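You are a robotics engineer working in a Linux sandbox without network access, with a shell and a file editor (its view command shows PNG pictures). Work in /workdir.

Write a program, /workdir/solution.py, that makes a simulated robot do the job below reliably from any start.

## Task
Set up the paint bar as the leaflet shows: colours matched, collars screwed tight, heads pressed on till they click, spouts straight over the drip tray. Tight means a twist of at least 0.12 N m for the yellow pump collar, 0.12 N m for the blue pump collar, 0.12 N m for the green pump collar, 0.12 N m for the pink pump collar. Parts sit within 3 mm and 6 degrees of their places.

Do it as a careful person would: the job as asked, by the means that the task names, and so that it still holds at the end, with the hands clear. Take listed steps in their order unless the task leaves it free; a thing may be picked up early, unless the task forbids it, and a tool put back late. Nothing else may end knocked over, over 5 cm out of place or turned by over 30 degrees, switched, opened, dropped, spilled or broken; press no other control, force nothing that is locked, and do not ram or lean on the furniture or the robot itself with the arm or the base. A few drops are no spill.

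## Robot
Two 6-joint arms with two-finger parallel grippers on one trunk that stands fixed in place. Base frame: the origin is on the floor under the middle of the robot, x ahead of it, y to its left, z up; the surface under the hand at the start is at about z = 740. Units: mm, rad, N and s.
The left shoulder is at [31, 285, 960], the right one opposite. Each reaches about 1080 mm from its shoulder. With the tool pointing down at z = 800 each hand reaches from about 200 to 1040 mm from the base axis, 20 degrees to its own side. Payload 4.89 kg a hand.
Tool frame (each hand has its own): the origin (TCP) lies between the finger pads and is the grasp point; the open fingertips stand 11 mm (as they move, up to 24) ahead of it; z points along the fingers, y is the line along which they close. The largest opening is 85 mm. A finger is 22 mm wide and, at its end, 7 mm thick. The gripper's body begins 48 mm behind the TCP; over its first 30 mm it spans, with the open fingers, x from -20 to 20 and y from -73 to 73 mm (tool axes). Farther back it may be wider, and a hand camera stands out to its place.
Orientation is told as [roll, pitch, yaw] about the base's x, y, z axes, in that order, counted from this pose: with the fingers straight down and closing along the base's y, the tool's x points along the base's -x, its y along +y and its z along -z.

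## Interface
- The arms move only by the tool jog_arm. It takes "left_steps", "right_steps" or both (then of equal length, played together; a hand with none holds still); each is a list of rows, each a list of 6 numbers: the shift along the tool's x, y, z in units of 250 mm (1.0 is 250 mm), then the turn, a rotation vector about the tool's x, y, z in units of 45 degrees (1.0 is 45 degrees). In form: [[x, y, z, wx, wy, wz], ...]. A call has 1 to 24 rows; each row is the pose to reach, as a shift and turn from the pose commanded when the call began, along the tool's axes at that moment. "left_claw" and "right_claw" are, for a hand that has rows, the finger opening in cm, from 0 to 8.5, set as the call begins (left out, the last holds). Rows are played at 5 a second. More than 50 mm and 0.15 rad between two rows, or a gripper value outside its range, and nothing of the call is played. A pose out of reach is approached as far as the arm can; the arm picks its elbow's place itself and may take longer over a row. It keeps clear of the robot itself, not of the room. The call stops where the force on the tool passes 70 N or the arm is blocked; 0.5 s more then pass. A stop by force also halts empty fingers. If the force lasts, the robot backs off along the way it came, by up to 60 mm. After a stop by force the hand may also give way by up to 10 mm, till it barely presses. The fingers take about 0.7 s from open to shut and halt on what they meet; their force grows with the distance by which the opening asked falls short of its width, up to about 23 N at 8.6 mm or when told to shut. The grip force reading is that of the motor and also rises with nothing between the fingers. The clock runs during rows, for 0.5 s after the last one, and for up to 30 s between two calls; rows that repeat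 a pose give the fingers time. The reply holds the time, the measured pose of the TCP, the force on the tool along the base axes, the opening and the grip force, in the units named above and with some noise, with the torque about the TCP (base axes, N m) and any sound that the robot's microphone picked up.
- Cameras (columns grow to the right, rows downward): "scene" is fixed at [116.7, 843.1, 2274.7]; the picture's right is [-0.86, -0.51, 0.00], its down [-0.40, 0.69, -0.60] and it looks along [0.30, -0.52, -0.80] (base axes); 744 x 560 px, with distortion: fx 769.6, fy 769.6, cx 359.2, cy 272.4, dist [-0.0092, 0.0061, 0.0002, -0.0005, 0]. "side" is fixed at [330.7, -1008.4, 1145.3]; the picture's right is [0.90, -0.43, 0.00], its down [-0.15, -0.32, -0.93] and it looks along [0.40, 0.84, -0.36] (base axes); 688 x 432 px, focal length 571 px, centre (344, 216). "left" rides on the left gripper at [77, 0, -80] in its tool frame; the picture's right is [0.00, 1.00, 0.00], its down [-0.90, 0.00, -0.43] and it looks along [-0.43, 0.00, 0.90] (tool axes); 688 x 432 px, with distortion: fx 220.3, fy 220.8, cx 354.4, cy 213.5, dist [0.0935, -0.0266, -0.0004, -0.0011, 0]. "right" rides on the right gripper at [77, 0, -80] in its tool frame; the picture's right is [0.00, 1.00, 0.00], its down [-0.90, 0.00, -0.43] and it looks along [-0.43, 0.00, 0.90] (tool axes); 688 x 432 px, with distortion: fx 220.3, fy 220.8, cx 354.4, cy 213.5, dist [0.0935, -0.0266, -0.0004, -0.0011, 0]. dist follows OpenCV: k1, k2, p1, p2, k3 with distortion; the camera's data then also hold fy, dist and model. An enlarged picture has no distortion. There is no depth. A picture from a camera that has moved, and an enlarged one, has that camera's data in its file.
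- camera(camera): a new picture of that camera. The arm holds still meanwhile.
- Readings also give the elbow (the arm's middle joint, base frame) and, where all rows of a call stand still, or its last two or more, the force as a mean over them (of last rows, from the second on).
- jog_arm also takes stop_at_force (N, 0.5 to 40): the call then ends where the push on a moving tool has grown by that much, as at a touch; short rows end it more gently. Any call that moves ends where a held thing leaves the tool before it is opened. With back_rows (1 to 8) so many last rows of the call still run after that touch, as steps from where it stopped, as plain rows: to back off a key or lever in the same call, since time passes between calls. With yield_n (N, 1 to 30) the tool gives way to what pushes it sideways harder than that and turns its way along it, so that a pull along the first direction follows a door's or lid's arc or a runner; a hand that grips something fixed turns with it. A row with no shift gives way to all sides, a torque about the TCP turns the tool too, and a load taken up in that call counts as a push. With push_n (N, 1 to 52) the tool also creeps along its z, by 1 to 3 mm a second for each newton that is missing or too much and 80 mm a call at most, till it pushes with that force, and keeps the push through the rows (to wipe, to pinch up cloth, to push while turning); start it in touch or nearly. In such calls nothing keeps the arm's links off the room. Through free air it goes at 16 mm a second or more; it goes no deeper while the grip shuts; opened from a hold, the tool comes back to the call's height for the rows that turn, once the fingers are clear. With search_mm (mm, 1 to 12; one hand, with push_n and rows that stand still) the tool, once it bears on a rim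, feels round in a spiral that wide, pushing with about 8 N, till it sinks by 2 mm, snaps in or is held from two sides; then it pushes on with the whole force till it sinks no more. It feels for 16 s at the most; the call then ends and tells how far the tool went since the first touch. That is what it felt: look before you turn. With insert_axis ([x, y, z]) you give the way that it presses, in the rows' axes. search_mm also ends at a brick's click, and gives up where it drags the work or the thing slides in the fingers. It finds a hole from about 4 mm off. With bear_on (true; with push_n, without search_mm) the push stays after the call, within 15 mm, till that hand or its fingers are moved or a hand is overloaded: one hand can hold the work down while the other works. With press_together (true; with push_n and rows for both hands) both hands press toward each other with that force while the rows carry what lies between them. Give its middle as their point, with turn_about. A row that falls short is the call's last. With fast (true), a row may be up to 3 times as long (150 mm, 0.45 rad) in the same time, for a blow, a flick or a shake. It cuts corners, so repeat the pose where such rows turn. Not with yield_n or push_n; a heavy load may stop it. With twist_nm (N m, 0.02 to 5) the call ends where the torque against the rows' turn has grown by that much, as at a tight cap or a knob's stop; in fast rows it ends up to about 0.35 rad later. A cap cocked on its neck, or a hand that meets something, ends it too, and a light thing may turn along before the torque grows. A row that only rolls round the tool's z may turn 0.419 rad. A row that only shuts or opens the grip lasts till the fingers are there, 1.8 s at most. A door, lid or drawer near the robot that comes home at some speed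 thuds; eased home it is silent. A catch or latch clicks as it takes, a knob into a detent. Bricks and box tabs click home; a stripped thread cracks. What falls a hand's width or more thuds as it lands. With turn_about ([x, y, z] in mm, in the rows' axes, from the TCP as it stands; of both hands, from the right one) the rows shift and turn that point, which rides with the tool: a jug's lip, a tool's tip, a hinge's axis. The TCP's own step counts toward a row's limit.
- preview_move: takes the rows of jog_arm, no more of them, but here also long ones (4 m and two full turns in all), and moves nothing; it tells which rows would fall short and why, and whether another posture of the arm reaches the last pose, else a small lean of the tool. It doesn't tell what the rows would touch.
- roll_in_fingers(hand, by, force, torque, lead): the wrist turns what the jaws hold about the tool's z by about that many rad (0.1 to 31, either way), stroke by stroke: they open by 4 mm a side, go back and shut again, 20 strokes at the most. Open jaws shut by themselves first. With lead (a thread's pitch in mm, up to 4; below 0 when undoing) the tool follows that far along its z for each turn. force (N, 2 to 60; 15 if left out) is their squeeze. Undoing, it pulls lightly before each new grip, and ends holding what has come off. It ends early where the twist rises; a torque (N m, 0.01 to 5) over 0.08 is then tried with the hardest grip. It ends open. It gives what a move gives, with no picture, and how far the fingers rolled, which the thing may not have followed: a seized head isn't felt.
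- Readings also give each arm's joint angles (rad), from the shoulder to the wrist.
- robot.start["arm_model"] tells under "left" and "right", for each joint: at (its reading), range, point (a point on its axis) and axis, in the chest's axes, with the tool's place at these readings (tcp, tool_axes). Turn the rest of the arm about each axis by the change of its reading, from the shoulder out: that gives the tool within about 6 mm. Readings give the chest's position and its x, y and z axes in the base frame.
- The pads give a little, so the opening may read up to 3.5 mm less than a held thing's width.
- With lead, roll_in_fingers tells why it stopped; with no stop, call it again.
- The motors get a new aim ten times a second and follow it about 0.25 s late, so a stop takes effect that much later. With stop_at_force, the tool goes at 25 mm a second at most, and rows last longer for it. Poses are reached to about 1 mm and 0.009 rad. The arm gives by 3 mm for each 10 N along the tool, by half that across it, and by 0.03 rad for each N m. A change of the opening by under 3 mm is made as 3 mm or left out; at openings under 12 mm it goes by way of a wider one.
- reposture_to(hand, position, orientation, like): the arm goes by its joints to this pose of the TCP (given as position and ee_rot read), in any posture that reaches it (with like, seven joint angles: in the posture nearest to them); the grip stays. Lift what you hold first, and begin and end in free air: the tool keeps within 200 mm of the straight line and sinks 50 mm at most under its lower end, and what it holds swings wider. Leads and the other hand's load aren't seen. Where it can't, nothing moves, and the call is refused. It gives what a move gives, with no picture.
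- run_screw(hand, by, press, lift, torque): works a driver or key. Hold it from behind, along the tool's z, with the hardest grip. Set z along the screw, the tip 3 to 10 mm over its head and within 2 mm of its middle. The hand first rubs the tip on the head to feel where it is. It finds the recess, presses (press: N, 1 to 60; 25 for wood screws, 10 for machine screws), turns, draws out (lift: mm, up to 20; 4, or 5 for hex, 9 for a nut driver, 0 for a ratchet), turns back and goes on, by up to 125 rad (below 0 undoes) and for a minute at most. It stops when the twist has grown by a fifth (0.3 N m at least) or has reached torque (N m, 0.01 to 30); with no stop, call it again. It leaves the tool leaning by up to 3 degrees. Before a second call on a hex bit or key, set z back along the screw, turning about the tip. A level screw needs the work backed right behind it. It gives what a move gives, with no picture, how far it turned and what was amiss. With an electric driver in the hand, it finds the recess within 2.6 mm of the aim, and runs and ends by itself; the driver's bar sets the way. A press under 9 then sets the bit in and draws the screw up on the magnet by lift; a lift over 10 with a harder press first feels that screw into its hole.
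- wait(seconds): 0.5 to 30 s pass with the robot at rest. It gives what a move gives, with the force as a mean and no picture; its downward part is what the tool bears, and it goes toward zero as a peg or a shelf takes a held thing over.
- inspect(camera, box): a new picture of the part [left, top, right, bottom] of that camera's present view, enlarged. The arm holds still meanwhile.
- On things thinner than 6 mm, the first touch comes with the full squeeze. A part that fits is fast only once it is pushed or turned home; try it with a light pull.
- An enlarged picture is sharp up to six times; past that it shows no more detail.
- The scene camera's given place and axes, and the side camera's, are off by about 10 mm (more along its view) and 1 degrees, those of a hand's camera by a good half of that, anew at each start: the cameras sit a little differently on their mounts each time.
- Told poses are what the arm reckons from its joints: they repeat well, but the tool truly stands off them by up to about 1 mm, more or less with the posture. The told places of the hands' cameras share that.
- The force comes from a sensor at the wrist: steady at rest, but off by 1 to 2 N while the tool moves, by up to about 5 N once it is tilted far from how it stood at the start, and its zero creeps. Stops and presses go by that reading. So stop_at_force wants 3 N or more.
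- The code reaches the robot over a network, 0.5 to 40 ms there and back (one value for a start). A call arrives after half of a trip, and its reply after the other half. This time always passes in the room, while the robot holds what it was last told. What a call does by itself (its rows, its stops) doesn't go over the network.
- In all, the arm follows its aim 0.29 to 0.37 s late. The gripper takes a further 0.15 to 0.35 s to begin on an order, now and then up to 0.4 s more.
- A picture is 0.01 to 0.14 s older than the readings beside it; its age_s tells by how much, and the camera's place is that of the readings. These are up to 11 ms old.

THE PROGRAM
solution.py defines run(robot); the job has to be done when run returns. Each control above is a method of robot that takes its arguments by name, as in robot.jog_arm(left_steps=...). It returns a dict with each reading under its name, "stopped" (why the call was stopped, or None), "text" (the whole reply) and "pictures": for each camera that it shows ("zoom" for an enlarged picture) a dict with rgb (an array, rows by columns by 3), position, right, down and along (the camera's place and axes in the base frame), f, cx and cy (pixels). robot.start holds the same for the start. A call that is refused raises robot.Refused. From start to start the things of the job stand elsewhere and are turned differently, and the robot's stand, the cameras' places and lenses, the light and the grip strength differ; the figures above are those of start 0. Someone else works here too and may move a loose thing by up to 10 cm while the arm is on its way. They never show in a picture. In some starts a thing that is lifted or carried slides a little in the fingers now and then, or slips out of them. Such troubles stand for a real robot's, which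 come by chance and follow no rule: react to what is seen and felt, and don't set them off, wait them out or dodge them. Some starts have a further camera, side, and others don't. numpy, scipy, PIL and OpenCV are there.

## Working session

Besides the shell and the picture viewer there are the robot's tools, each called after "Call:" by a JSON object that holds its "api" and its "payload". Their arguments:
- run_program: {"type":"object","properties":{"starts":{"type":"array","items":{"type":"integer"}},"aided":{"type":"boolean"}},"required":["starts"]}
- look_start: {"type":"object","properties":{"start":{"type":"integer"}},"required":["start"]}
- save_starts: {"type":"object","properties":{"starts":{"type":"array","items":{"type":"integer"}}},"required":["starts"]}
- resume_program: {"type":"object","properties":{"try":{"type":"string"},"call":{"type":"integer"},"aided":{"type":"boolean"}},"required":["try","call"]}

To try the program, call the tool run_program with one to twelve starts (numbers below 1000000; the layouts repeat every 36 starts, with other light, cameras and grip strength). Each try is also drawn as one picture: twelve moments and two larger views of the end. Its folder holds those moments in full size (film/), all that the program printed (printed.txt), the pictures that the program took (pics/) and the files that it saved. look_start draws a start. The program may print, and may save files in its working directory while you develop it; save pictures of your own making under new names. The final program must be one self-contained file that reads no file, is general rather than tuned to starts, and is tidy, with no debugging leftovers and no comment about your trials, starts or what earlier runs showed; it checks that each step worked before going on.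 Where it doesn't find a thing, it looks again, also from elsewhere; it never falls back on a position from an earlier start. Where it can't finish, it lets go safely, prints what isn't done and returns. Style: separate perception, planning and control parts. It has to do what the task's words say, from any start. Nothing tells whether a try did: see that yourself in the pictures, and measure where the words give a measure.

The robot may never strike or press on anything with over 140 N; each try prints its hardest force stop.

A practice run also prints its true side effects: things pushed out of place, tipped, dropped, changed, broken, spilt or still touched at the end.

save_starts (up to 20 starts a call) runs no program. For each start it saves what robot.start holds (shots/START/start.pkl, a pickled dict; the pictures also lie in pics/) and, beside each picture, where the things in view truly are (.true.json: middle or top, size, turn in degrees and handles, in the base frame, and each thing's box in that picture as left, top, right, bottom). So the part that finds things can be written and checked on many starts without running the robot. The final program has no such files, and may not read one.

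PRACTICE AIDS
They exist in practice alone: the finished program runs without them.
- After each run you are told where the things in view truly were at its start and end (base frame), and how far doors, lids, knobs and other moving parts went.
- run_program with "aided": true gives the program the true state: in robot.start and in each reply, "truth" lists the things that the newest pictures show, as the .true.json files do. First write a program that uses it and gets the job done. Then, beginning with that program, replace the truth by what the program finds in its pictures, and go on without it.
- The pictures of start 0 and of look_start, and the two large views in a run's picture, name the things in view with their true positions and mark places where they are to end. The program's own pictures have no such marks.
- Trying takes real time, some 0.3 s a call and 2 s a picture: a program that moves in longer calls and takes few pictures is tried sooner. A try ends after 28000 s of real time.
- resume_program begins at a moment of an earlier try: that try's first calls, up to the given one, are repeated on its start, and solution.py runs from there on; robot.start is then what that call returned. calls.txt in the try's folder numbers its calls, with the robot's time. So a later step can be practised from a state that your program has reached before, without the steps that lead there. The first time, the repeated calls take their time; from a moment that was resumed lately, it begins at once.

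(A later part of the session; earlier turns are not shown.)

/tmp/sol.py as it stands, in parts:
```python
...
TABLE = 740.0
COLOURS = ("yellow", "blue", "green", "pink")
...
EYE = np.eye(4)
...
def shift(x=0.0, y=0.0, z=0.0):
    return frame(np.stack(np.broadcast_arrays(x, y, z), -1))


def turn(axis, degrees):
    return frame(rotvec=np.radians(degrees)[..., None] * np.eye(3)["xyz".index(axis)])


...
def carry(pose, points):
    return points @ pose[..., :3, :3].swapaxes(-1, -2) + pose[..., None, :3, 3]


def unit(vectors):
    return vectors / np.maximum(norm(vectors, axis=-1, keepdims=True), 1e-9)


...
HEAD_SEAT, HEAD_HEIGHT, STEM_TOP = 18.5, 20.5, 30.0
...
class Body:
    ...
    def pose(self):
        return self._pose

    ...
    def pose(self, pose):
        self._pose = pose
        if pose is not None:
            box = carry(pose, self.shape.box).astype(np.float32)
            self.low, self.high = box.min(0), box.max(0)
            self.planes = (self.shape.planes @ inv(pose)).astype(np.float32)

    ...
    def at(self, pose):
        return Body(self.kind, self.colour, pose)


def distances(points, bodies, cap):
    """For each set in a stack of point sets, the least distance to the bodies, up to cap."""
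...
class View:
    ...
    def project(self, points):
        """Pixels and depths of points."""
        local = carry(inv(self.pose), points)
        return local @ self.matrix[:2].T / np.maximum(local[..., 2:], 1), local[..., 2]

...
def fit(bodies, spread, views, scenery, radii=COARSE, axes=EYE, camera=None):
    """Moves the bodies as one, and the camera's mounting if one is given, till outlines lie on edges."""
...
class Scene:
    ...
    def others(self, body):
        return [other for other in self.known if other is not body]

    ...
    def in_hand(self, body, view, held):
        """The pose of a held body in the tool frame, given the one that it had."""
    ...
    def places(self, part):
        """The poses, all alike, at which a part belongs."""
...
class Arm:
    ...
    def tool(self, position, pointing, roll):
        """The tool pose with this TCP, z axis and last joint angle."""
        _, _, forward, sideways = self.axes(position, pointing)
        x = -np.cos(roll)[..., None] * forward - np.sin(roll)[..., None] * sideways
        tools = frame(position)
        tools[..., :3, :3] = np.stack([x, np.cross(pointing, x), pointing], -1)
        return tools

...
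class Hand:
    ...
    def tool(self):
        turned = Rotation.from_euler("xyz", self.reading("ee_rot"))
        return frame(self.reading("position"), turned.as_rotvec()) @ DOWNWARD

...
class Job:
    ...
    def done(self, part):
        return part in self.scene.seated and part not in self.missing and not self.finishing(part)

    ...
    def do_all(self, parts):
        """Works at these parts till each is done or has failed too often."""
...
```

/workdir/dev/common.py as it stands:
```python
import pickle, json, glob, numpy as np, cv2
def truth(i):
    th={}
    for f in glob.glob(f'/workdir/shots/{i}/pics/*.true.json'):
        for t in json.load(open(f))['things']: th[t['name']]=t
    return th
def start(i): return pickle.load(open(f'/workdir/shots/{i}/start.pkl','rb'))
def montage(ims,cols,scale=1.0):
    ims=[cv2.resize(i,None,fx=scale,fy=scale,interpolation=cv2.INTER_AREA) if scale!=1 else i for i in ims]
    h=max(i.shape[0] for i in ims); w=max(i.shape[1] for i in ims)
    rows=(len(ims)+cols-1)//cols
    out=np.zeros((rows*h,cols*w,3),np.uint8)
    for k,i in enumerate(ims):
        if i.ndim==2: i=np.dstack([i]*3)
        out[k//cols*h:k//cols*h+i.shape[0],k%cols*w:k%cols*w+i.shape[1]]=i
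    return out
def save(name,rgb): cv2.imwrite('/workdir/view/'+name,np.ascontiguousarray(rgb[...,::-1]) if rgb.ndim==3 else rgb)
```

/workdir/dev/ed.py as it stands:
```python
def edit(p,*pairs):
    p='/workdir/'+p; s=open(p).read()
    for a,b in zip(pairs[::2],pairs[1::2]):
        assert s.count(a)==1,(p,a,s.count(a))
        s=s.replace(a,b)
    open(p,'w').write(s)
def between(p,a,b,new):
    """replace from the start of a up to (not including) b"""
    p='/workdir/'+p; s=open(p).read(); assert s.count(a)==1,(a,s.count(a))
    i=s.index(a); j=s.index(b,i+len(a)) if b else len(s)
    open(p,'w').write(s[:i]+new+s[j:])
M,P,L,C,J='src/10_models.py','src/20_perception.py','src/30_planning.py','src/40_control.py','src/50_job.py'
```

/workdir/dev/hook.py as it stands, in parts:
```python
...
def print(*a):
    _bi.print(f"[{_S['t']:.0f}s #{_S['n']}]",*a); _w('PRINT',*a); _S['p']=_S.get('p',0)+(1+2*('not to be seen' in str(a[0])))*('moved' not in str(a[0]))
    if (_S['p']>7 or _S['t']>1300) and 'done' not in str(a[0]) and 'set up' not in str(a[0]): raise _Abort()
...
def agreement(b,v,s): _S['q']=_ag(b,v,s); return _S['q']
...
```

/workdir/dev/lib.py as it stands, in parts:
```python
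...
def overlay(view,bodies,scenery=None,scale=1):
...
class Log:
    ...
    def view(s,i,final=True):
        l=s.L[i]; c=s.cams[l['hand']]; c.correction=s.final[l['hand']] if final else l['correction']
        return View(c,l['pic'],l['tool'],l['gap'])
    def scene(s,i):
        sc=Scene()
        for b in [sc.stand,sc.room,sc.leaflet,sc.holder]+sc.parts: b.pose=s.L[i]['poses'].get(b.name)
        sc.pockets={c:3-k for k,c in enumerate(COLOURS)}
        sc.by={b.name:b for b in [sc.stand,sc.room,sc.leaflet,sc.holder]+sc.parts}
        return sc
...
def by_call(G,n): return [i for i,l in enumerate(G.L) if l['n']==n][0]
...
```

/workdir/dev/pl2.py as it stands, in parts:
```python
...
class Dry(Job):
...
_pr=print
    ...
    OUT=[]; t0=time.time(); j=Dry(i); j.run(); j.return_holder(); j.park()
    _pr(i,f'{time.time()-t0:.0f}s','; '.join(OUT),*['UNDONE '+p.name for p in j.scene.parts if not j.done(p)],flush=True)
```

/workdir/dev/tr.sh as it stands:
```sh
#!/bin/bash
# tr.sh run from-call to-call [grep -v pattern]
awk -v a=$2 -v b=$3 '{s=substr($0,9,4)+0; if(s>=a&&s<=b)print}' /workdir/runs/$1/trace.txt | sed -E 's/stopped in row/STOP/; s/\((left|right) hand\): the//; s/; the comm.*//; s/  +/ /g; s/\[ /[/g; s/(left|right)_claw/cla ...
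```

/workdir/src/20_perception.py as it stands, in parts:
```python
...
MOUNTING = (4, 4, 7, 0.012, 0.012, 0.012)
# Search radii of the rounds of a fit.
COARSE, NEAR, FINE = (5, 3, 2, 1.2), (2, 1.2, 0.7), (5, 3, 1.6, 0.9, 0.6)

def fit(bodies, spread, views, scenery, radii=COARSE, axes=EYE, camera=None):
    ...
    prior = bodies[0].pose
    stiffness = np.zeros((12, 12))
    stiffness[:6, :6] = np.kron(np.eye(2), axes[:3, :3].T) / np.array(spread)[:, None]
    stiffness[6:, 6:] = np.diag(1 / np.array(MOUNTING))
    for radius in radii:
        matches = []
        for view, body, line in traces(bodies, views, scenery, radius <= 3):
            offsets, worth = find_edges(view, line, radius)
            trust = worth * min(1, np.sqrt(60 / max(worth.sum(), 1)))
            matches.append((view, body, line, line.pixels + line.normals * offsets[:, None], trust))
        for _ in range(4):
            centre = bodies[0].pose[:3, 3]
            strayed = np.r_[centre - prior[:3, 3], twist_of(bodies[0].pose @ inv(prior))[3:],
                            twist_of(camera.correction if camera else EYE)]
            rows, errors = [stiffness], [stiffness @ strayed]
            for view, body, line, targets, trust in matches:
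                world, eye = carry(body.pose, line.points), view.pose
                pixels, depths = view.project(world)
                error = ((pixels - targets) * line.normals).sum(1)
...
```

```bash
cd /workdir && dev/tr.sh 014_start31 448 512 'view|confirm stand'
```

```text
 879.3 #448 > r 9 [880.6, -374.1, 824.0] [0.2 0. 90.3] F [-1.0, -0.4, -2.1] Tz -0.02 gap 47.5 
 879.3 #448 set_down
 880.4 #449 > r 3 {saf: 3.5} [880.6, -374.1, 821.6] [0.2 0. 90.3] F [-1.1, -0.1, -1.8] Tz -0.01 gap 47.5 STOP 3 force
 880.4 #449 let_go
 881.6 #450 > r 1 {claw: 6.0} [880.6, -374.1, 821.6] [0.2 0. 90.3] F [-1.4, 0.0, 0.3] Tz -0.02 gap 60.1 
 882.9 #451 > r 3 [880.4, -374.1, 881.6] [0.2 0. 90.3] F [-1.3, -0.4, 0.2] Tz -0.03 gap 60.1 
 882.9 #452 confirm holder 0.87 q=0.87 [880.2 -374.6 739.5]/[0. 0.2 0.2] est-true [-0.6 0.4 -0.5] true [881.0, -375.0, 780.0] yaw -90.0 tilt 0
 882.9 #452 look_for pink head
 886.4 #453 > r 13 {claw: 8.5} [988.8, -348.4, 980.0] [0.1 -15.4 -0.4] F [-1.3, -0.3, 0.3] Tz -0.03 gap 84.8 
 889.8 #455 > r 13 {claw: 8.5} [926.3, -384.6, 979.6] [-0.3 -15.1 80.2] F [-1.4, -1.1, -0.3] Tz -0.02 gap 85.1 
 889.8 #456 locate pink head True q=0.79 [1022.4 -348.8 740. ]/[0. -0. -87.] est-true [0.6 1.7 0.2] true [1023.0, -374.0, 750.0] yaw 3.0 tilt 0
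 889.8 #456 seating pink head False [232.5 -119.3 0. 92.4]
 889.8 #456 seat pink head <right w24/42 c9.2 place-lean 45 exit [0. 0. 49.] goal [892.5 -157. 860.7]>
 889.8 #456 pick pink head <right w24/42 c9.2 place-lean 45 exit [0. 0. 49.] goal [892.5 -157. 860.7]>
 892.9 #457 > r 6 {claw: 4.2} [1004.6, -400.1, 810.6] [-0.1 -45.2 71.2] F [-2.6, -1.7, 2.4] Tz -0.14 gap 42.2 
 892.9 #458 confirm pink head 0.87 q=0.87 [1022.1 -348.6 740. ]/[0. -0. -86.9] est-true [0.4 1.9 0.2] true [1023.0, -374.0, 750.0] yaw 3.0 tilt 0
 893.9 #459 > r 1 [1009.2, -386.7, 795.9] [-0.1 -45.1 71.2] F [-2.3, -1.3, 2.6] Tz -0.13 gap 42.2 
 896.1 #460 > r 8 {saf: 6} [1018.0, -360.1, 768.0] [-0.1 -45.1 71.2] F [-2.7, -1.9, 2.0] Tz -0.16 gap 42.2 
 897.3 #461 > r 1 {claw: 0.0} [1018.0, -360.2, 767.8] [0.4 -44.8 70.8] F [-2.6, -1.4, 1.8] Tz -0.15 gap 24.1 
 899.0 #462 > r 5 [1018.4, -360.3, 816.5] [0.4 -44.8 70.8] F [-1.0, -1.6, 0.9] Tz -0.02 gap 24.1 
 903.4 #463 > r 19 [881.2, -152.7, 925.0] [0.3 -44.9 -21.8] F [0.3, -0.2, 3.9] Tz -0.02 gap 24.1 
 903.4 #463 insert pink head
 903.4 #463 line_up pink head
 903.4 #464 in_hand pink head q=0.82 [-1.7 0.4 2.3]/[-0.4 0.9 -0.9] d [-1.2 0.5 2.1] est-true [3.7 -1.2 -0.9] true [868.0, -157.0, 908.0] yaw -89.0 tilt 0
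 903.4 #464 confirm pink pump 0.89 q=0.89 [892.5 -156.8 842.4]/[0.2 0.1 0.6] est-true [0.5 0.3 -0.6] true [892.0, -157.0, 818.0] yaw -8.0 tilt 0
 904.5 #465 > r 1 [878.6, -151.5, 924.5] [0.7 -45.8 -22.9] F [0.2, -1.0, 4.1] Tz 0.05 gap 24.1 
 906.1 #466 > r 5 {saf: 6} [878.4, -151.3, 903.7] [0.7 -45.8 -22.9] F [-0.4, 0.0, 5.1] Tz 0.0 gap 24.1 
 907.5 #467 > r 7 {saf: 4.5} [878.6, -151.1, 899.5] [0.8 -46.1 -23. ] F [-0.6, 0.0, 6.6] Tz -0.03 gap 24.1 STOP 5 force
 924.8 #468 > r 3 {push_n: 9, search_mm: 3} [878.4, -149.3, 899.6] [1. -45.9 -23.8] F [0.2, -2.3, 13.0] Tz 0.0 gap 24.1 the right tool went since the first touch: [-0.2, 2.0, 0.3]
 925.8 #469 > r 2 [878.3, -148.2, 920.1] [0.5 -45.5 -23. ] F [0.1, -0.3, 3.4] Tz -0.02 gap 24.1 
 925.8 #469 line_up pink head
 925.8 #470 in_hand pink head q=0.81 [-0.7 0. 1.2]/[-0.1 -0.2 -0.4] d [-0.8 0. 1.2] est-true [5.2 -2.1 -1.2] true [865.0, -152.0, 903.0] yaw -90.0 tilt 1
 925.8 #470 confirm pink pump 0.89 q=0.89 [892.7 -156.6 842.6]/[0.2 0.2 0.7] est-true [0.6 0.5 -0.4] true [892.0, -157.0, 818.0] yaw -7.0 tilt 0
 926.9 #471 > r 1 [877.2, -150.6, 920.5] [1.2 -45.5 -23.1] F [0.9, -0.3, 4.2] Tz -0.05 gap 24.1 
 928.3 #472 > r 4 {saf: 6} [877.7, -151.6, 904.9] [1.2 -45.5 -23.1] F [0.3, -0.2, 5.2] Tz -0.02 gap 24.1 
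 929.9 #473 > r 7 {saf: 4.5} [877.8, -151.6, 899.7] [1.2 -45.5 -23.1] F [-0.5, -0.6, 6.1] Tz 0.1 gap 24.1 STOP 5 force
 947.1 #474 > r 3 {push_n: 9, search_mm: 3} [875.4, -150.9, 899.6] [1.5 -46.1 -24.7] F [2.3, -1.3, 13.6] Tz -0.04 gap 24.1 the right tool went since the first touch: [-2.1, 0.4, 0.1]
 948.1 #475 > r 2 [875.2, -150.5, 920.8] [1.3 -45.3 -23.6] F [-0.9, -0.4, 4.2] Tz 0.04 gap 24.1 
 948.1 #475 line_up pink head
 948.1 #476 in_hand pink head q=0.80 [0.1 -0.1 0.3]/[0.1 -0.5 -0. ] d [-0.2 -0.1 0.4] est-true [5.4 -1.4 -0.9] true [862.0, -155.0, 903.0] yaw -90.0 tilt 1
 948.1 #476 confirm pink pump 0.91 q=0.91 [892.4 -157. 842.3]/[0.2 0.2 0.6] est-true [0.4 1.1 -0.7] true [892.0, -158.0, 818.0] yaw -7.0 tilt 0
 949.3 #477 > r 1 [876.9, -152.1, 920.8] [0.9 -45. -22.8] F [-0.2, 0.5, 5.0] Tz -0.09 gap 24.1 
 950.7 #478 > r 4 {saf: 6} [877.6, -151.6, 904.5] [0.9 -45.1 -22.9] F [0.7, 0.1, 4.5] Tz -0.04 gap 24.1 
 952.1 #479 > r 7 {saf: 4.5} [877.0, -151.3, 899.6] [0.9 -45.1 -22.9] F [0.2, -0.5, 5.4] Tz 0.0 gap 24.1 STOP 5 force
 969.4 #480 > r 3 {push_n: 9, search_mm: 3} [876.7, -153.6, 899.7] [1.5 -45.6 -24.6] F [1.1, 1.1, 13.5] Tz 0.09 gap 24.1 the right tool went since the first touch: [-0.3, -2.4, 0.3]
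 970.4 #481 > r 2 [877.0, -154.6, 920.7] [0.9 -45.2 -23.2] F [-0.2, -0.6, 4.4] Tz 0.03 gap 24.1 
 970.4 #481 PRINT the pink head does not go in
 970.4 #481 recover pink head
 970.4 #481 put_aside
 971.2 #482 > r 1 [877.2, -154.6, 926.1] [0.9 -45.3 -23.2] F [-0.3, -0.8, 4.7] Tz 0.06 gap 24.1 
 971.2 #482 lay_down [640.2 -19.9 746. ]/[-18.1 31.3 -116.8]
 974.9 #483 > r 15 [640.5, -37.8, 824.5] [32.3 -28. 17. ] F [-1.7, -1.1, 2.5] Tz -0.07 gap 24.1 
 974.9 #484 in_hand pink head q=0.80 [-0.1 -0.2 -0.2]/[0.2 -0.4 0.1] d [-0.3 -0.3 -0.1] est-true [4.1 4.3 -1.5] true [629.0, -47.0, 807.0] yaw -31.0 tilt 30
 976.8 #485 > r 2 [640.4, -37.0, 794.1] [32.2 -28. 17. ] F [-2.0, -1.1, 1.3] Tz -0.09 gap 24.1 
 979.0 #486 > r 16 {saf: 3.5} [640.1, -37.3, 772.0] [32.2 -27.9 17. ] F [-2.6, -0.4, 1.9] Tz -0.2 gap 24.1 STOP 8 force
 979.0 #486 let_go
 980.2 #487 > r 1 {claw: 3.6} [640.3, -37.2, 772.8] [32.3 -28. 17. ] F [-1.7, -0.4, 3.8] Tz -0.11 gap 35.6 
 981.4 #488 > r 3 [626.6, -75.3, 816.4] [32.3 -27.6 17.4] F [-1.9, -1.5, 0.8] Tz -0.09 gap 35.6 
 981.4 #488 look_for pink head
 983.5 #489 > r 7 {claw: 8.5} [607.2, -19.0, 984.2] [-0.1 -15.1 0.4] F [-1.3, -0.9, 0.4] Tz 0.0 gap 85.1 
 986.8 #491 > r 13 {claw: 8.5} [635.0, -51.6, 983.6] [0.1 -14.9 80. ] F [-2.2, -0.3, -0.1] Tz -0.08 gap 85.1 
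 986.8 #492 locate pink head True q=0.82 [634.4 -23. 740. ]/[0. 0. -117.6] est-true [-0.5 1.2 0.2] true [624.0, -45.0, 750.0] yaw -27.0 tilt 0
 986.8 #492 seating pink head False [290.7 -121.3 0. 61.7]
 986.8 #492 seat pink head <right w24/42 c1.0 place-lean 0 exit [0. 0. 49.] goal [892.5 -157.1 860.8]>
 986.8 #492 pick pink head <right w24/42 c1.0 place-lean 0 exit [0. 0. 49.] goal [892.5 -157.1 860.8]>
 989.5 #493 > r 5 {claw: 4.2} [634.2, -22.8, 826.1] [0.3 0. 62.2] F [-1.2, -0.4, -0.9] Tz 0.0 gap 42.2 
 989.5 #494 confirm pink head 0.85 q=0.85 [634.5 -23.5 739.9]/[0. 0. -116.7] est-true [-0.1 0.5 0.1] true [624.0, -45.0, 750.0] yaw -27.0 tilt 0
 990.6 #495 > r 1 [634.2, -23.3, 806.1] [-0.1 0.3 63.3] F [-0.9, -0.6, 0.2] Tz -0.03 gap 42.2 
 992.8 #496 > r 8 {saf: 6} [634.2, -23.9, 766.4] [0. 0.3 63.3] F [-0.7, -0.5, 0.2] Tz -0.03 gap 42.2 
 994.7 #497 > r 1 {claw: 0.0} [634.2, -24.0, 766.5] [0.3 0. 63.3] F [-1.2, 0.3, 1.0] Tz -0.03 gap 24.1 
 996.3 #498 > r 5 [634.2, -23.9, 815.9] [0.3 0. 63.3] F [-1.0, 0.1, -0.9] Tz -0.02 gap 24.1 
 997.7 #499 > r 13 [656.7, -35.6, 895.3] [0.1 -0.3 57.5] F [-1.6, -0.3, -0.6] Tz -0.02 gap 0.0 STOP 5 held thing left the tool
 997.7 #499 PRINT the right hand was stopped on its way: STOP 5 held thing left the tool
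 997.7 #499 recover pink head
 997.7 #499 withdraw
 999.2 #500 > r 1 {claw: 2.5} [656.8, -35.7, 895.2] [0.1 -0.3 57.5] F [-1.1, 0.1, -0.4] Tz -0.03 gap 24.8 
1000.4 #501 > r 3 [656.4, -36.0, 955.1] [0.1 -0.3 57.5] F [-0.8, 0.4, -0.7] Tz -0.04 gap 24.8 
1000.4 #501 look_for pink head
1002.8 #502 > r 9 {claw: 8.5} [624.1, -34.9, 980.2] [0.1 -15.2 0. ] F [-0.9, -0.6, 1.2] Tz 0.0 gap 84.8 
1006.2 #504 > r 13 {claw: 8.5} [651.1, -68.1, 980.0] [0.1 -14.9 79.9] F [-1.4, 0.3, 0.2] Tz -0.06 gap 84.8 
1006.2 #505 locate pink head True q=0.79 [575.6 63.6 739.9]/[-0. -0. 122.4] est-true [-0.9 0.5 0.1] true [564.0, 83.0, 750.0] yaw -148.0 tilt 0
1006.2 #505 seating pink head False [385.2 -121. 0. 58.2]
1006.2 #505 seat pink head <right w24/42 c0.8 place-lean 0 exit [0. 0. 49.] goal [891.2 -157.5 860.3]>
1006.2 #505 pick pink head <right w24/42 c0.8 place-lean 0 exit [0. 0. 49.] goal [891.2 -157.5 860.3]>
1011.8 #506 > r 20 {claw: 4.2} [578.3, 60.0, 830.3] [0.1 0.3 -54.2] F [-0.8, -0.7, -0.1] Tz -0.01 gap 42.2 
1012.7 #507 > r 1 {claw: 4.2} [575.6, 63.6, 826.0] [-0.1 -0.2 -57.5] F [-0.7, -0.5, 0.5] Tz -0.01 gap 42.2 
1012.7 #508 confirm pink head 0.83 q=0.83 [576. 63.1 739.9]/[-0. -0. 122.] est-true [-0.4 0.1 0.1] true [564.0, 83.0, 750.0] yaw -148.0 tilt 0
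1013.6 #509 > r 1 [575.6, 63.6, 806.1] [-0.1 -0.2 -58. ] F [-0.3, -0.1, 0.5] Tz 0.0 gap 42.2 
1015.9 #510 > r 8 {saf: 6} [576.2, 62.7, 766.9] [0. -0.2 -58. ] F [-0.4, -0.3, 0.0] Tz -0.03 gap 42.2 
1017.7 #511 > r 1 {claw: 0.0} [576.1, 63.2, 767.1] [0.1 0.3 -58. ] F [-0.6, -0.3, -0.1] Tz -0.02 gap 24.1 
1019.4 #512 > r 5 [575.9, 63.1, 815.6] [0.1 0.3 -58. ] F [-0.8, -0.7, -0.7] Tz -0.03 gap 24.1 
```

```bash
cd /workdir && cat > dev/t4.py <<'E'
exec(open('/workdir/dev/lib.py').read())
CEN={'bottle':(0,0,49.5),'pump':(0,0,-25),'head':(23.5,0,10.2),'tray':(0,0,10)}
def tr_of(l,name):
    col,kind=(name.split()+[None])[:2] if ' ' in name else ('',name)
    for t in l['truth']:
        if col in t['name'] and {'pump':'collar'}.get(kind,kind) in t['name']: return t
kind=sys.argv[1]
runs=sorted(os.path.basename(os.path.dirname(p)) for p in glob.glob('/workdir/runs/*/log.pkl') if int(os.path.basename(os.path.dirname(p))[:3])>=int(sys.argv[2]))
R=[]
for run in runs:
    G=Log(run); prev=None
    for i,l in enumerate(G.L):
        if not l['load'] or kind not in l['load'][0]: prev=None; continue
        name,held=l['load']
        if prev==name: continue
        prev=name
        if l['gap']<15 or l['gap']>60: continue
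        v=G.view(i); sc=G.scene(i); b=sc.by[name]; t=tr_of(l,name)
        new=sc.in_hand(b,v,held); c=np.array(CEN[kind],float)
        P0,P1=v.tool@held,v.tool@new
        ray=unit(P0[:3,3]-v.pose[:3,3]); yy=v.tool[:3,1]; A=np.array([np.cross(yy,ray),yy,ray])
        e0,e1=(A@(carry(P,c)[0]-t['centre']) for P in (P0,P1))
        lean=np.degrees(np.arctan2(-held[0,2],-held[2,2]))
        q=agreement([b.at(P1)],[v],sc.known)
        R.append(np.r_[lean,e0,e1]); print(run,l['n'],name,'lean %4.0f'%lean,'kin',e0.round(1),'fit',e1.round(1),'q %.2f z%.1f'%(q,v.zoom))
R=np.array(R); print('median',np.median(R,0),'\nmad',np.median(np.abs(R-np.median(R,0)),0)*1.48)
E
python dev/t4.py head 12
```

```text
012_start0 323 green head lean   -0 kin [-0.4  0.7  0.4] fit [-0.6  0.8  0. ] q 0.78 z2.8
012_start0 349 pink head lean    0 kin [-0.7  0.3 -0.4] fit [-0.5  0.5 -0.7] q 0.79 z2.8
012_start0 366 yellow head lean    0 kin [ 0.2 -0.   0.1] fit [-0.1 -0.1 -0.3] q 0.77 z2.8
012_start0 395 blue head lean    0 kin [-0.8 -0.3 -0.1] fit [-1.3 -0.7  0.1] q 0.87 z2.4
012_start17 304 pink head lean   -0 kin [ 0.2 -0.4 -1.1] fit [ 0.1  1.2 -1.3] q 0.74 z2.7
012_start17 364 yellow head lean    0 kin [-0.  -0.  -0.2] fit [-0.  -0.6 -0.3] q 0.78 z2.9
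012_start3 307 green head lean    0 kin [ 0.  -0.6  0.3] fit [ 0.2  0.3 -0.3] q 0.80 z2.9
012_start3 365 blue head lean   -0 kin [-0.8  0.1  0.2] fit [-0.3  0.8  0.2] q 0.81 z2.9
013_start25 373 green head lean   -0 kin [-0.2  1.1 -0.1] fit [-0.2  0.6 -3. ] q 0.70 z2.8
013_start25 409 green head lean   -0 kin [-0.   0.1  0.2] fit [ 0.2  0.6 -2.5] q 0.77 z2.9
013_start25 448 pink head lean   15 kin [-3.1 -0.5 -1.8] fit [ 0.  -1.  -0.5] q 0.79 z3.2
013_start25 464 blue head lean   30 kin [ 0.8 -0.4 -0.2] fit [ 0.8 -0.6 -1.6] q 0.72 z3.2
013_start31 459 green head lean   15 kin [-1.   0.1  0.4] fit [-0.1  0.2  0.8] q 0.71 z3.4
013_start31 474 blue head lean   15 kin [-0.2  0.4 -0. ] fit [-0.5  0.7  0.7] q 0.76 z3.4
013_start31 491 yellow head lean   30 kin [-0.3 -0.3 -0.9] fit [-0.8 -0.2  0.5] q 0.79 z3.2
013_start4 33 green head lean  -45 kin [1.2 0.2 0. ] fit [ 1.2  0.4 -0.8] q 0.84 z2.6
013_start4 363 green head lean   -0 kin [ 0.1 -0.6 -0.1] fit [-0.1  0.2  0.4] q 0.77 z3.0
013_start4 386 blue head lean   30 kin [-0.2 -0.8  0.1] fit [ 0.6 -0.7 -1.6] q 0.70 z3.3
013_start4 405 yellow head lean   30 kin [-0.3  0.9 -0.1] fit [ 0.2 -0.1  0.9] q 0.87 z2.9
013_start4 427 pink head lean   15 kin [ 0.3 -0.4 -0.9] fit [ 0.  -0.4 -0.7] q 0.90 z3.2
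014_start14 356 green head lean    0 kin [ 1.1 -0.1 -0.3] fit [ 0.5  0.9 -0.7] q 0.77 z3.2
014_start14 373 blue head lean   -0 kin [-0.6 -0.6  0.6] fit [-0.2 -0.8 -0. ] q 0.78 z2.6
014_start14 389 pink head lean   -0 kin [-1.5 -0.1  0.4] fit [-0.7 -0.9 -0.3] q 0.77 z2.6
014_start14 405 yellow head lean   15 kin [-0.1 -0.4  0.3] fit [ 0.  -0.7  0.8] q 0.75 z2.7
014_start20 325 pink head lean    0 kin [-0.6 -0.5 -0. ] fit [-0.6  0.  -0.3] q 0.79 z2.8
014_start20 342 yellow head lean   15 kin [-0.9 -0.4 -0.2] fit [-0.7 -0.5 -1. ] q 0.93 z2.8
014_start20 360 green head lean  -30 kin [-1.1  0.2  0.5] fit [-1.2  0.2 -0.9] q 0.79 z3.0
014_start20 373 green head lean   15 kin [-0.4  0.1 -3. ] fit [-0.7  0.6 -0.1] q 0.74 z3.0
014_start20 407 blue head lean    0 kin [-0.4  0.4  0.5] fit [-0.7  0.2 -0.2] q 0.81 z2.8
014_start31 403 green head lean   15 kin [ 0.7  0.4 -0.5] fit [0.  1.  1.1] q 0.72 z3.4
014_start31 418 blue head lean   15 kin [ 0.3 -0.2 -0.7] fit [0.  0.4 0.9] q 0.74 z3.4
014_start31 435 yellow head lean   30 kin [ 1.  -0.4 -1.4] fit [0.1 0.5 1. ] q 0.79 z3.2
014_start31 464 pink head lean   45 kin [0.4 0.1 1.4] fit [0.1 0.3 4. ] q 0.82 z2.9
014_start31 514 pink head lean   -0 kin [-0.8  0.7  0.2] fit [-0.6  1.2  0.3] q 0.74 z3.2
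median [ 0.12 -0.21 -0.06 -0.05 -0.11  0.19 -0.21] 
mad [11.18  0.64  0.56  0.5   0.44  0.73  0.87]
```

```bash
cd /workdir && python - <<'E'
exec(open('dev/lib.py').read())
ims=[]
for run,n in (('014_start31',464),('013_start25',373)):
    G=Log(run); i=by_call(G,n); v=G.view(i); sc=G.scene(i); name,held=G.L[i]['load']; b=sc.by[name]
    new=sc.in_hand(b,v,held)
    for h in (held,new):
        im=overlay(v,[b.at(v.tool@h)],sc.known,3); c=v.project((v.tool@held)[None,:3,3])[0][0]*3
        x0,y0=int(max(c[0]-380,0)),int(max(c[1]-330,0)); ims.append(im[y0:y0+560,x0:x0+760])
save('x.png',montage(ims,2))
E
```

```text
(no output)
```

View /workdir/view/x.png

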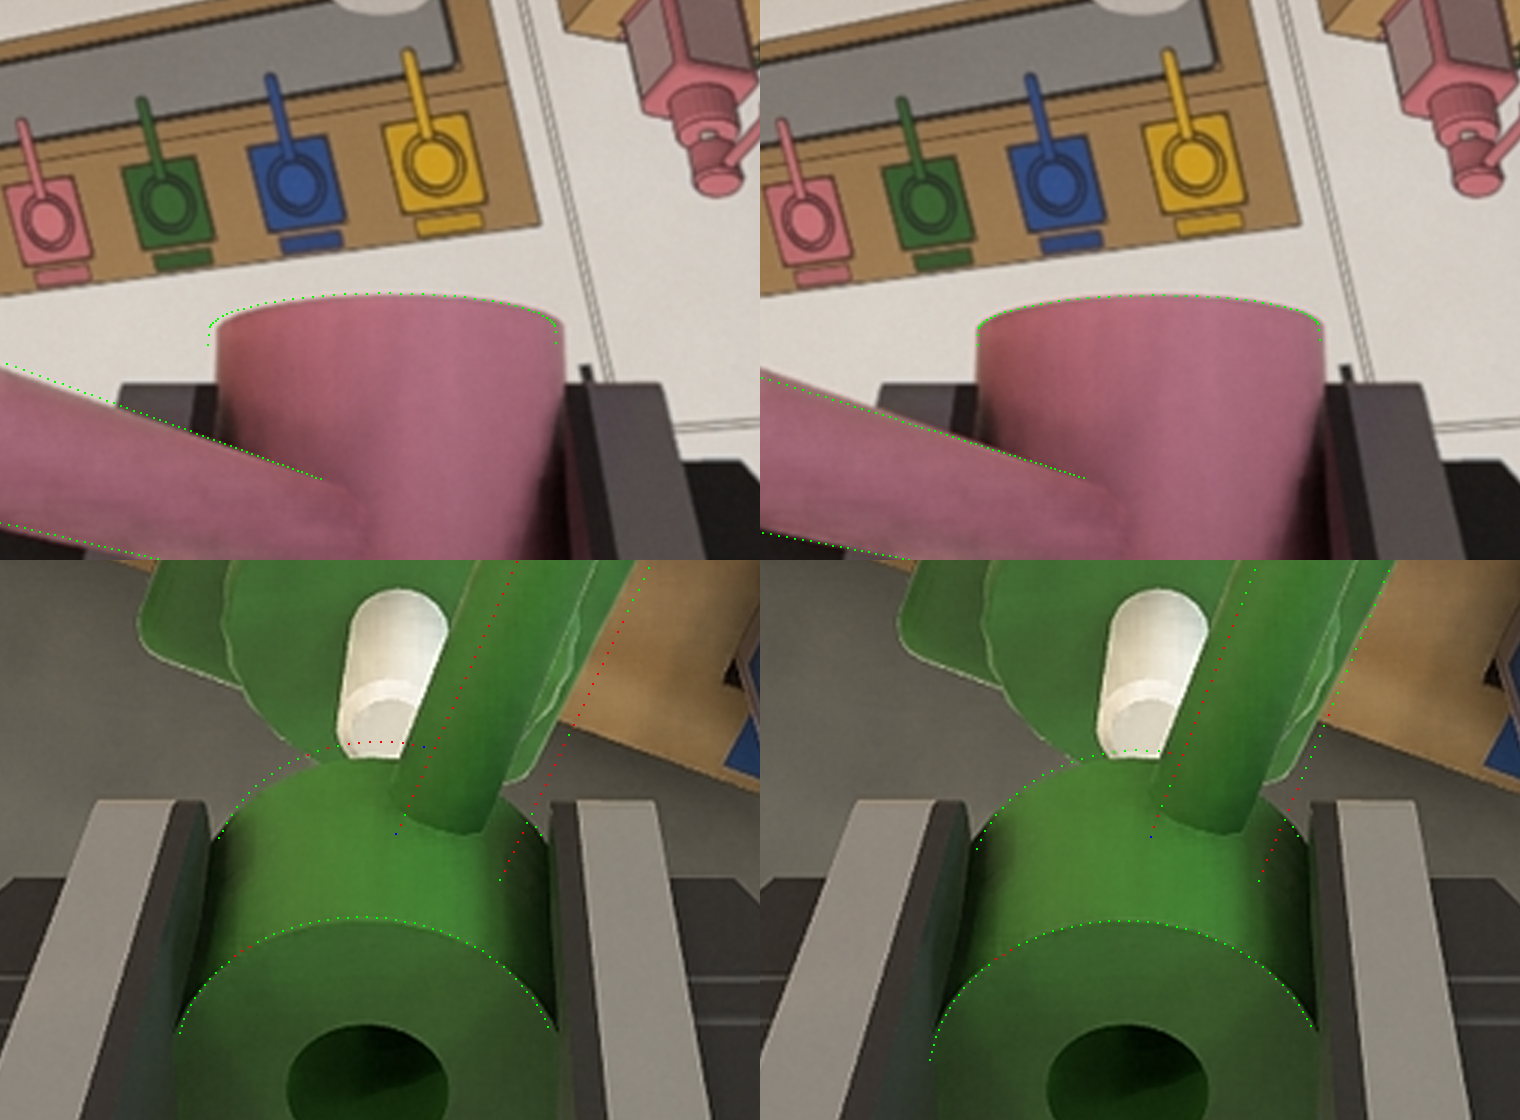

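```bash
cd /workdir && python dev/t4.py pump 12 | awk '{print}' | tail -45 > /tmp/p0.txt; python dev/t4.py bottle 12 | tail -2 > /tmp/b0.txt; python - <<'E'
exec(open('dev/ed.py').read())
edit(P,"""            trust = worth * min(1, np.sqrt(60 / max(worth.sum(), 1)))
""","""            trust = worth * min(1, np.sqrt(60 / max(worth.sum(), 1)))
            trust = trust / np.maximum(EDGE_SCATTER * view.f / line.depths, 1)
""","""# Search radii of the rounds of a fit.
""","""EDGE_SCATTER = 0.8
# Search radii of the rounds of a fit.
""")
E
python dev/t4.py head 12 | cut -c1-100 | tail -28; python dev/t4.py pump 12 > /tmp/p1.txt; paste <(cut -c1-92 /tmp/p0.txt) <(tail -45 /tmp/p1.txt | sed 's/.*fit/fit/'); cat /tmp/b0.txt;  python dev/t4.py bottle 12 | tail -2
```

```text
013_start25 373 green head lean   -0 kin [-0.2  1.1 -0.1] fit [-0.5  0.9 -1.2] q 0.68 z2.8
013_start25 409 green head lean   -0 kin [-0.   0.1  0.2] fit [-0.   0.3 -0.6] q 0.76 z2.9
013_start25 448 pink head lean   15 kin [-3.1 -0.5 -1.8] fit [-0.3 -0.9 -1.4] q 0.80 z3.2
013_start25 464 blue head lean   30 kin [ 0.8 -0.4 -0.2] fit [ 0.3 -0.4 -0.1] q 0.75 z3.2
013_start31 459 green head lean   15 kin [-1.   0.1  0.4] fit [-0.4  0.1  0.3] q 0.71 z3.4
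013_start31 474 blue head lean   15 kin [-0.2  0.4 -0. ] fit [-0.4  0.7  0.3] q 0.75 z3.4
013_start31 491 yellow head lean   30 kin [-0.3 -0.3 -0.9] fit [-0.4 -0.2 -0.7] q 0.71 z3.2
013_start4 33 green head lean  -45 kin [1.2 0.2 0. ] fit [2.  0.2 0. ] q 0.85 z2.6
013_start4 363 green head lean   -0 kin [ 0.1 -0.6 -0.1] fit [-0.2  0.1  0.2] q 0.79 z3.0
013_start4 386 blue head lean   30 kin [-0.2 -0.8  0.1] fit [ 0.1 -0.7  0.2] q 0.70 z3.3
013_start4 405 yellow head lean   30 kin [-0.3  0.9 -0.1] fit [0.3 0.3 0.4] q 0.78 z2.9
013_start4 427 pink head lean   15 kin [ 0.3 -0.4 -0.9] fit [ 0.1 -0.4 -0.8] q 0.91 z3.2
014_start14 356 green head lean    0 kin [ 1.1 -0.1 -0.3] fit [ 0.6  0.7 -0.3] q 0.77 z3.2
014_start14 373 blue head lean   -0 kin [-0.6 -0.6  0.6] fit [-0.2 -0.9  0.3] q 0.79 z2.6
014_start14 389 pink head lean   -0 kin [-1.5 -0.1  0.4] fit [-0.7 -0.8  0. ] q 0.78 z2.6
014_start14 405 yellow head lean   15 kin [-0.1 -0.4  0.3] fit [ 0.1 -0.7  0.5] q 0.75 z2.7
014_start20 325 pink head lean    0 kin [-0.6 -0.5 -0. ] fit [-0.6  0.  -0.2] q 0.77 z2.8
014_start20 342 yellow head lean   15 kin [-0.9 -0.4 -0.2] fit [-0.7 -0.5 -0.6] q 0.93 z2.8
014_start20 360 green head lean  -30 kin [-1.1  0.2  0.5] fit [-0.5  0.2  0.6] q 0.78 z3.0
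014_start20 373 green head lean   15 kin [-0.4  0.1 -3. ] fit [-0.5  0.5 -2.3] q 0.74 z3.0
014_start20 407 blue head lean    0 kin [-0.4  0.4  0.5] fit [-0.7  0.2  0.1] q 0.81 z2.8
014_start31 403 green head lean   15 kin [ 0.7  0.4 -0.5] fit [ 0.1  0.9 -0. ] q 0.73 z3.4
014_start31 418 blue head lean   15 kin [ 0.3 -0.2 -0.7] fit [-0.1  0.4 -0.4] q 0.74 z3.4
014_start31 435 yellow head lean   30 kin [ 1.  -0.4 -1.4] fit [ 0.5  0.4 -1.1] q 0.71 z3.2
014_start31 464 pink head lean   45 kin [0.4 0.1 1.4] fit [0.2 0.2 1.1] q 0.76 z2.9
014_start31 514 pink head lean   -0 kin [-0.8  0.7  0.2] fit [-0.6  1.2  0.3] q 0.73 z3.2
median [ 0.12 -0.21 -0.06 -0.05 -0.21  0.21 -0.04] 
mad [11.18  0.64  0.56  0.5   0.48  0.71  0.51]
012_start0 138 green pump lean   35 kin [-1.7  0.4 -1.7] fit [-0.7  0.1 -1. ] q 0.89 z1.7	fit [-0.7  0.1 -1.3] q 0.88 z1.7
012_start0 184 yellow pump lean   90 kin [-0.8  0.3 -0. ] fit [-0.9  0.5  0.2] q 0.95 z1.7	fit [-0.9  0.5  0.1] q 0.95 z1.7
012_start0 196 yellow pump lean   45 kin [-1.1  0.  -0.8] fit [ 0.3 -0.2  1.1] q 0.86 z1.5	fit [-0.1 -0.1 -0.4] q 0.81 z1.5
012_start0 247 blue pump lean  105 kin [-0.6  0.3 -0.8] fit [-0.6  0.5 -0.4] q 0.90 z1.6	fit [-0.7  0.5 -0.5] q 0.90 z1.6
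012_start0 259 blue pump lean   55 kin [-0.8  0.2 -0.4] fit [ 0.4  0.3 -0.7] q 0.88 z1.3	fit [ 0.3  0.3 -0.7] q 0.88 z1.3
012_start17 91 yellow pump lean   35 kin [-0.2 -0.8 -0.3] fit [-0.3  0.6 -0.3] q 0.84 z1.5	fit [-0.3  0.5 -0.4] q 0.84 z1.5
012_start17 135 blue pump lean   35 kin [ 0.1 -0.4  0.7] fit [0.  0.7 0. ] q 0.79 z1.5	fit [0.  0.4 0.2] q 0.79 z1.5
012_start17 181 green pump lean   55 kin [-1.8  0.  -0.7] fit [-0.1 -0.2 -1.6] q 0.84 z1.3	fit [-0.1 -0.2 -1.4] q 0.85 z1.3
012_start17 226 pink pump lean   90 kin [-1.2  0.4  0. ] fit [-1.1  0.1  0.2] q 0.90 z1.7	fit [-1.2  0.1  0.1] q 0.90 z1.7
012_start17 239 pink pump lean   45 kin [-1.   0.6 -1.2] fit [ 0.4 -0.1 -0.4] q 0.84 z1.5	fit [ 0.2 -0.  -1.1] q 0.82 z1.5
012_start3 91 green pump lean   45 kin [-0.9  0.2 -0.6] fit [ 0.7  1.1 -0.8] q 0.86 z1.5	fit [ 0.7  1.  -0.8] q 0.86 z1.5
012_start3 136 blue pump lean   35 kin [-1.5 -0.1  0.3] fit [ 0.4  0.6 -0.1] q 0.80 z1.7	fit [ 0.3  0.6 -0.1] q 0.80 z1.7
012_start3 183 yellow pump lean   55 kin [-0.4  0.  -0.5] fit [ 0.4  1.  -0.6] q 0.89 z1.3	fit [ 0.4  1.  -0.8] q 0.89 z1.3
012_start3 228 pink pump lean  -90 kin [-0.1  0.1 -0.7] fit [-0.3  0.6 -0.2] q 0.94 z2.0	fit [-0.3  0.6 -0.5] q 0.94 z2.0
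012_start3 242 pink pump lean   35 kin [-0.8 -0.4 -0.2] fit [ 0.3  0.5 -0.7] q 0.91 z1.7	fit [ 0.3  0.4 -0.5] q 0.90 z1.7
013_start25 118 pink pump lean   55 kin [-0.1 -0.   0.5] fit [-0.4 -0.  -0. ] q 0.77 z1.4	fit [-0.6 -0.1  0.2] q 0.73 z1.4
013_start25 171 green pump lean   35 kin [-2.  -0.2  0.6] fit [-0.4 -0.9 -0.4] q 0.87 z1.8	fit [-0.5 -0.7  0.2] q 0.87 z1.8
013_start25 219 yellow pump lean  -55 kin [ 1.1 -0.2  0.2] fit [-1.5 -0.5  1. ] q 0.87 z3.4	fit [-1.2 -0.8  0.8] q 0.88 z3.4
013_start25 282 blue pump lean   35 kin [-2.4  0.5 -0.5] fit [-0.2 -0.4 -0.8] q 0.90 z1.8	fit [-0.2 -0.3 -0.5] q 0.90 z1.8
013_start31 117 blue pump lean   15 kin [ 0.7 -0.1 -0.9] fit [0.  0.2 0.6] q 0.96 z2.1	fit [-0.1  0.2 -0.3] q 0.96 z2.1
013_start31 217 green pump lean   35 kin [-1.2  0.6  0.8] fit [-0.1  0.5  0.1] q 0.84 z1.8	fit [-0.1  0.5  0.4] q 0.84 z1.8
013_start31 286 yellow pump lean   55 kin [-0.8  0.   0.5] fit [-0.1  0.   0.2] q 0.81 z1.5	fit [-0.1  0.   0.1] q 0.81 z1.5
013_start31 350 pink pump lean  105 kin [ 0.2  0.4 -1.1] fit [-0.4  0.4 -0.5] q 0.94 z1.8	fit [-0.5  0.4 -0.8] q 0.93 z1.8
013_start31 363 pink pump lean   55 kin [-1.7 -0.5  0.5] fit [ 0.3 -0.  -0.1] q 0.84 z1.4	fit [ 0.3 -0.  -0. ] q 0.83 z1.4
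013_start4 107 pink pump lean   35 kin [ 0.6 -0.1  0.6] fit [ 0.8 -0.  -0.8] q 0.90 z1.8	fit [ 0.6 -0.   0. ] q 0.91 z1.8
013_start4 153 green pump lean   75 kin [-0.3  0.3  1.1] fit [-0.1  0.1  0.5] q 0.70 z1.9	fit [-0.1  0.2  0.6] q 0.70 z1.9
013_start4 166 green pump lean   35 kin [-0.1 -0.1  0.4] fit [ 0.7 -0.3 -0. ] q 0.83 z1.8	fit [ 0.7 -0.3  0.1] q 0.84 z1.8
013_start4 223 blue pump lean   45 kin [-1.   0.1  0.2] fit [ 0.6 -0.   1.2] q 0.79 z1.6	fit [ 0.1  0.  -0.2] q 0.73 z1.6
013_start4 285 yellow pump lean   35 kin [ 0.8 -0.6  0.7] fit [ 0.7 -0.5 -0.1] q 0.89 z1.8	fit [ 1.3 -0.5  0.5] q 0.83 z1.8
014_start14 92 yellow pump lean   55 kin [-1.4 -0.9  1.1] fit [ 0.4 -0.9 -0. ] q 0.86 z1.3	fit [ 0.3 -0.8  0.3] q 0.84 z1.3
014_start14 152 blue pump lean   55 kin [ 0.  -0.8  0.8] fit [-0.4  0.8  1. ] q 0.86 z1.5	fit [-0.4  0.5  1. ] q 0.86 z1.5
014_start14 204 pink pump lean   -0 kin [-0.8 -0.6  0.2] fit [-0.6 -1.1  0.7] q 0.95 z2.8	fit [-0.6 -1.   0.4] q 0.95 z2.8
014_start14 219 pink pump lean   45 kin [-2.1 -0.9  0.5] fit [-0.3 -1.5  0.6] q 0.85 z1.3	fit [-0.5 -1.5  0.2] q 0.84 z1.3
014_start14 292 green pump lean   35 kin [-2.5 -1.   0.9] fit [ 0.  -1.   0.5] q 0.77 z1.5	fit [-0.1 -1.   0.3] q 0.77 z1.5
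014_start20 90 green pump lean  -55 kin [-0.1 -0.1  1.2] fit [0.3 0.2 0.8] q 0.85 z3.3	fit [ 0.5 -0.1  1. ] q 0.84 z3.3
014_start20 136 yellow pump lean   45 kin [-1.4 -0.  -0.2] fit [0.2 0.4 1.3] q 0.88 z1.5	fit [-0.   0.4  0.2] q 0.89 z1.5
014_start20 190 pink pump lean   45 kin [-0.6 -0.6 -1. ] fit [ 0.5 -0.1  0.6] q 0.86 z1.5	fit [ 0.  -0.2 -0.8] q 0.86 z1.5
014_start20 257 blue pump lean   35 kin [ 1.1  0.1 -0. ] fit [-0.3  0.  -0.8] q 0.86 z1.7	fit [-0.3  0.  -0.4] q 0.86 z1.7
014_start31 91 blue pump lean   15 kin [ 0.5 -0.2 -1.6] fit [0.1 0.5 0.2] q 0.94 z2.1	fit [ 0.   0.5 -0.9] q 0.94 z2.1
014_start31 181 green pump lean   35 kin [-0.5  0.5  0.6] fit [ 0.2  1.2 -0.3] q 0.86 z1.8	fit [0.2 1.1 0.1] q 0.86 z1.8
014_start31 245 yellow pump lean   55 kin [-0.7  0.1  0.8] fit [-0.1  0.6  0.8] q 0.86 z1.5	fit [-0.1  0.5  0.6] q 0.85 z1.5
014_start31 309 pink pump lean  105 kin [-0.4  0.3  0.3] fit [-0.   0.8  0.1] q 0.93 z1.8	fit [0.1 0.8 0.3] q 0.93 z1.8
014_start31 322 pink pump lean   55 kin [-1.   0.5  1.1] fit [0.2 0.4 0.9] q 0.85 z1.5	fit [0.2 0.4 0.9] q 0.85 z1.5
median [44.77 -0.77  0.02  0.2  -0.    0.15  0.01] 	median [44.77 -0.77  0.02  0.2  -0.09  0.15  0.04] 
mad [14.95  0.92  0.45  0.83  0.5   0.54  0.71]	mad [14.95  0.92  0.45  0.83  0.47  0.47  0.6 ]
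median [ 0.13  0.32 -0.22 -0.33 -0.    0.42 -0.13] 
mad [0.36 0.53 0.57 0.46 0.42 0.35 0.56]
median [ 0.13  0.32 -0.22 -0.33  0.07  0.31 -0.11] 
mad [0.36 0.53 0.57 0.46 0.37 0.39 0.42]
```

```bash
cd /workdir && cat > dev/pl3.py <<'E'
# fallen parts: can the planner get them in?
import sys; ARGS=sys.argv[1:]; sys.argv=sys.argv[:1]; __name__='x'
exec(open('/workdir/dev/pl2.py').read())
rng=np.random.default_rng(int(ARGS[2]) if ARGS[2:] else 0)
ST={'flip':shift(z=HEAD_HEIGHT)@turn('x',180),'side':shift(z=12.5)@turn('y',10)@turn('x',90),'side2':shift(z=12.5)@turn('y',10)@turn('x',-90),'bottle':shift(z=23)@turn('y',90),'up':EYE,'pump':shift(z=16.5)@turn('y',88),'stands':EYE,'bflip':shift(z=99)@turn('x',180),'tray':EYE,'tflip':shift(z=20)@turn('x',180)}
for n in range(int(ARGS[1])):
    OUT=[]; i=int(rng.integers(36)); j=Dry(i); sc=j.scene; kind={'bottle':'bottle','stands':'bottle','bflip':'bottle','pump':'pump','tray':'tray','tflip':'tray'}.get(ARGS[0],'head')
    order=['bottle','pump','tray','head']
    b=sc.tray if kind=='tray' else getattr(sc,kind+'s')[COLOURS[rng.integers(4)]]
    for p in sorted(sc.parts,key=lambda p:order.index(p.kind)):
        if p is not b and order.index(p.kind)<=order.index(kind): p.pose=sc.places(p)[0]; sc.seated.append(p); j.fastened.add(p)
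    while True:
        b.pose=shift(rng.uniform(480,sc.stand.pose[0,3]+200),rng.uniform(-550,550),TABLE)@turn('z',rng.uniform(0,360))@ST[ARGS[0]]
        if distances(carry(b.pose,b.shape.skin)[None],sc.others(b),10)[0]>2: break
    P0=b.pose.copy(); t0=time.time(); j.do_all([b])
    _pr(i,P0[:2,3].round(),'rel',(P0-sc.stand.pose)[:2,3].round(),f'{time.time()-t0:.0f}s','; '.join(o.replace(b.name+' ','').replace('relay ','') for o in OUT),'' if j.done(b) else 'UNDONE',flush=True)
E
(python dev/pl3.py flip 16 > /tmp/a.txt 2>&1; python dev/pl3.py bottle 16 >> /tmp/a.txt 2>&1) & (python dev/pl3.py side 16 1 >/tmp/b.txt 2>&1); wait; cat /tmp/a.txt /tmp/b.txt
```

```text
30 [ 596. -505.] rel [-113. -515.] 2s r w71/82 35>55 c6 UNDONE
6 [917. 117.] rel [158. 207.] 1s l w71/82 35>55 c10 UNDONE
22 [881. 347.] rel [172. 287.] 2s l w71/82 35>55 c6 UNDONE
14 [496. 253.] rel [-263.  243.] 1s r w71/82 35>55 c6 UNDONE
3 [ 492. -413.] rel [-217. -373.] 1s r w71/82 45>45 c7 UNDONE
18 [ 744. -128.] rel [  35. -188.] 2s slide holder r w48/68 0>0 c0[ 0.    0.   -0.79]; r w71/82 45>45 c5 UNDONE
28 [ 627. -401.] rel [ -32. -461.] 1s r w71/82 35>55 c6 UNDONE
30 [ 881. -156.] rel [ 172. -166.] 3s slide holder r w48/68 0>0 c0[0.   0.   0.79]; r w71/82 35>55 c7 UNDONE
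9 [512. 366.] rel [-147.  256.] 2s l w71/82 45>45 c7 UNDONE
11 [ 812. -486.] rel [ 153. -546.] 2s r w71/82 35>55 c8 UNDONE
20 [696. 326.] rel [-63. 216.] 1s l w71/82 35>55 c6 UNDONE
27 [ 654. -332.] rel [ -55. -242.] 3s slide holder r w48/68 0>0 c0[  0. -70.   0.]; r w71/82 45>45 c5 UNDONE
22 [608. 189.] rel [-101.  129.] 1s l w71/82 35>55 c6 UNDONE
27 [ 637. -434.] rel [ -72. -344.] 1s r w71/82 35>55 c6 UNDONE
27 [669. 500.] rel [-40. 590.] 1s l w71/82 35>55 c6 UNDONE
1 [777. 545.] rel [ 18. 535.] 2s l w71/82 35>55 c6 UNDONE
30 [ 596. -505.] rel [-113. -515.] 1s r w46/66 42>48 c8 
6 [917. 117.] rel [158. 207.] 0s  
22 [881. 347.] rel [172. 287.] 1s  UNDONE
14 [496. 253.] rel [-263.  243.] 0s  
3 [ 492. -413.] rel [-217. -373.] 0s  
18 [901. 204.] rel [192. 144.] 0s  
30 [862. 477.] rel [153. 467.] 2s  UNDONE
24 [668. 429.] rel [-91. 369.] 0s  
25 [524. 366.] rel [-285.  256.] 0s  
11 [537. -55.] rel [-122. -115.] 0s r w46/66 42>48 c8 
25 [528.  88.] rel [-281.  -22.] 0s  
32 [566. 486.] rel [-143.  426.] 0s  
22 [750. 470.] rel [ 41. 410.] 0s  
17 [857. 494.] rel [198. 484.] 0s  
30 [878. 515.] rel [169. 505.] 1s  UNDONE
4 [999. 503.] rel [190. 443.] 1s  UNDONE
17 [ 840. -391.] rel [ 181. -401.] 14s  UNDONE
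8 [704. 360.] rel [-105.  350.] 1s  UNDONE
23 [492. 279.] rel [-217.  169.] 1s  UNDONE
29 [ 897. -216.] rel [  88. -226.] 16s  UNDONE
35 [ 673. -326.] rel [ -86. -336.] 9s  UNDONE
0 [893. 247.] rel [184. 287.] 1s  UNDONE
33 [573. 517.] rel [-286.  557.] 1s  UNDONE
10 [779. 304.] rel [ 20. 344.] 1s  UNDONE
27 [497.  31.] rel [-212.  121.] 1s  UNDONE
13 [755. 388.] rel [ 46. 428.] 1s  UNDONE
28 [798.  10.] rel [139. -50.] 1s  UNDONE
35 [551. 352.] rel [-208.  342.] 1s  UNDONE
27 [562. 333.] rel [-147.  423.] 1s  UNDONE
17 [804. 397.] rel [145. 387.] 1s  UNDONE
11 [ 584. -542.] rel [ -75. -602.] 1s  UNDONE
9 [ 797. -240.] rel [ 138. -350.] 8s  UNDONE
```

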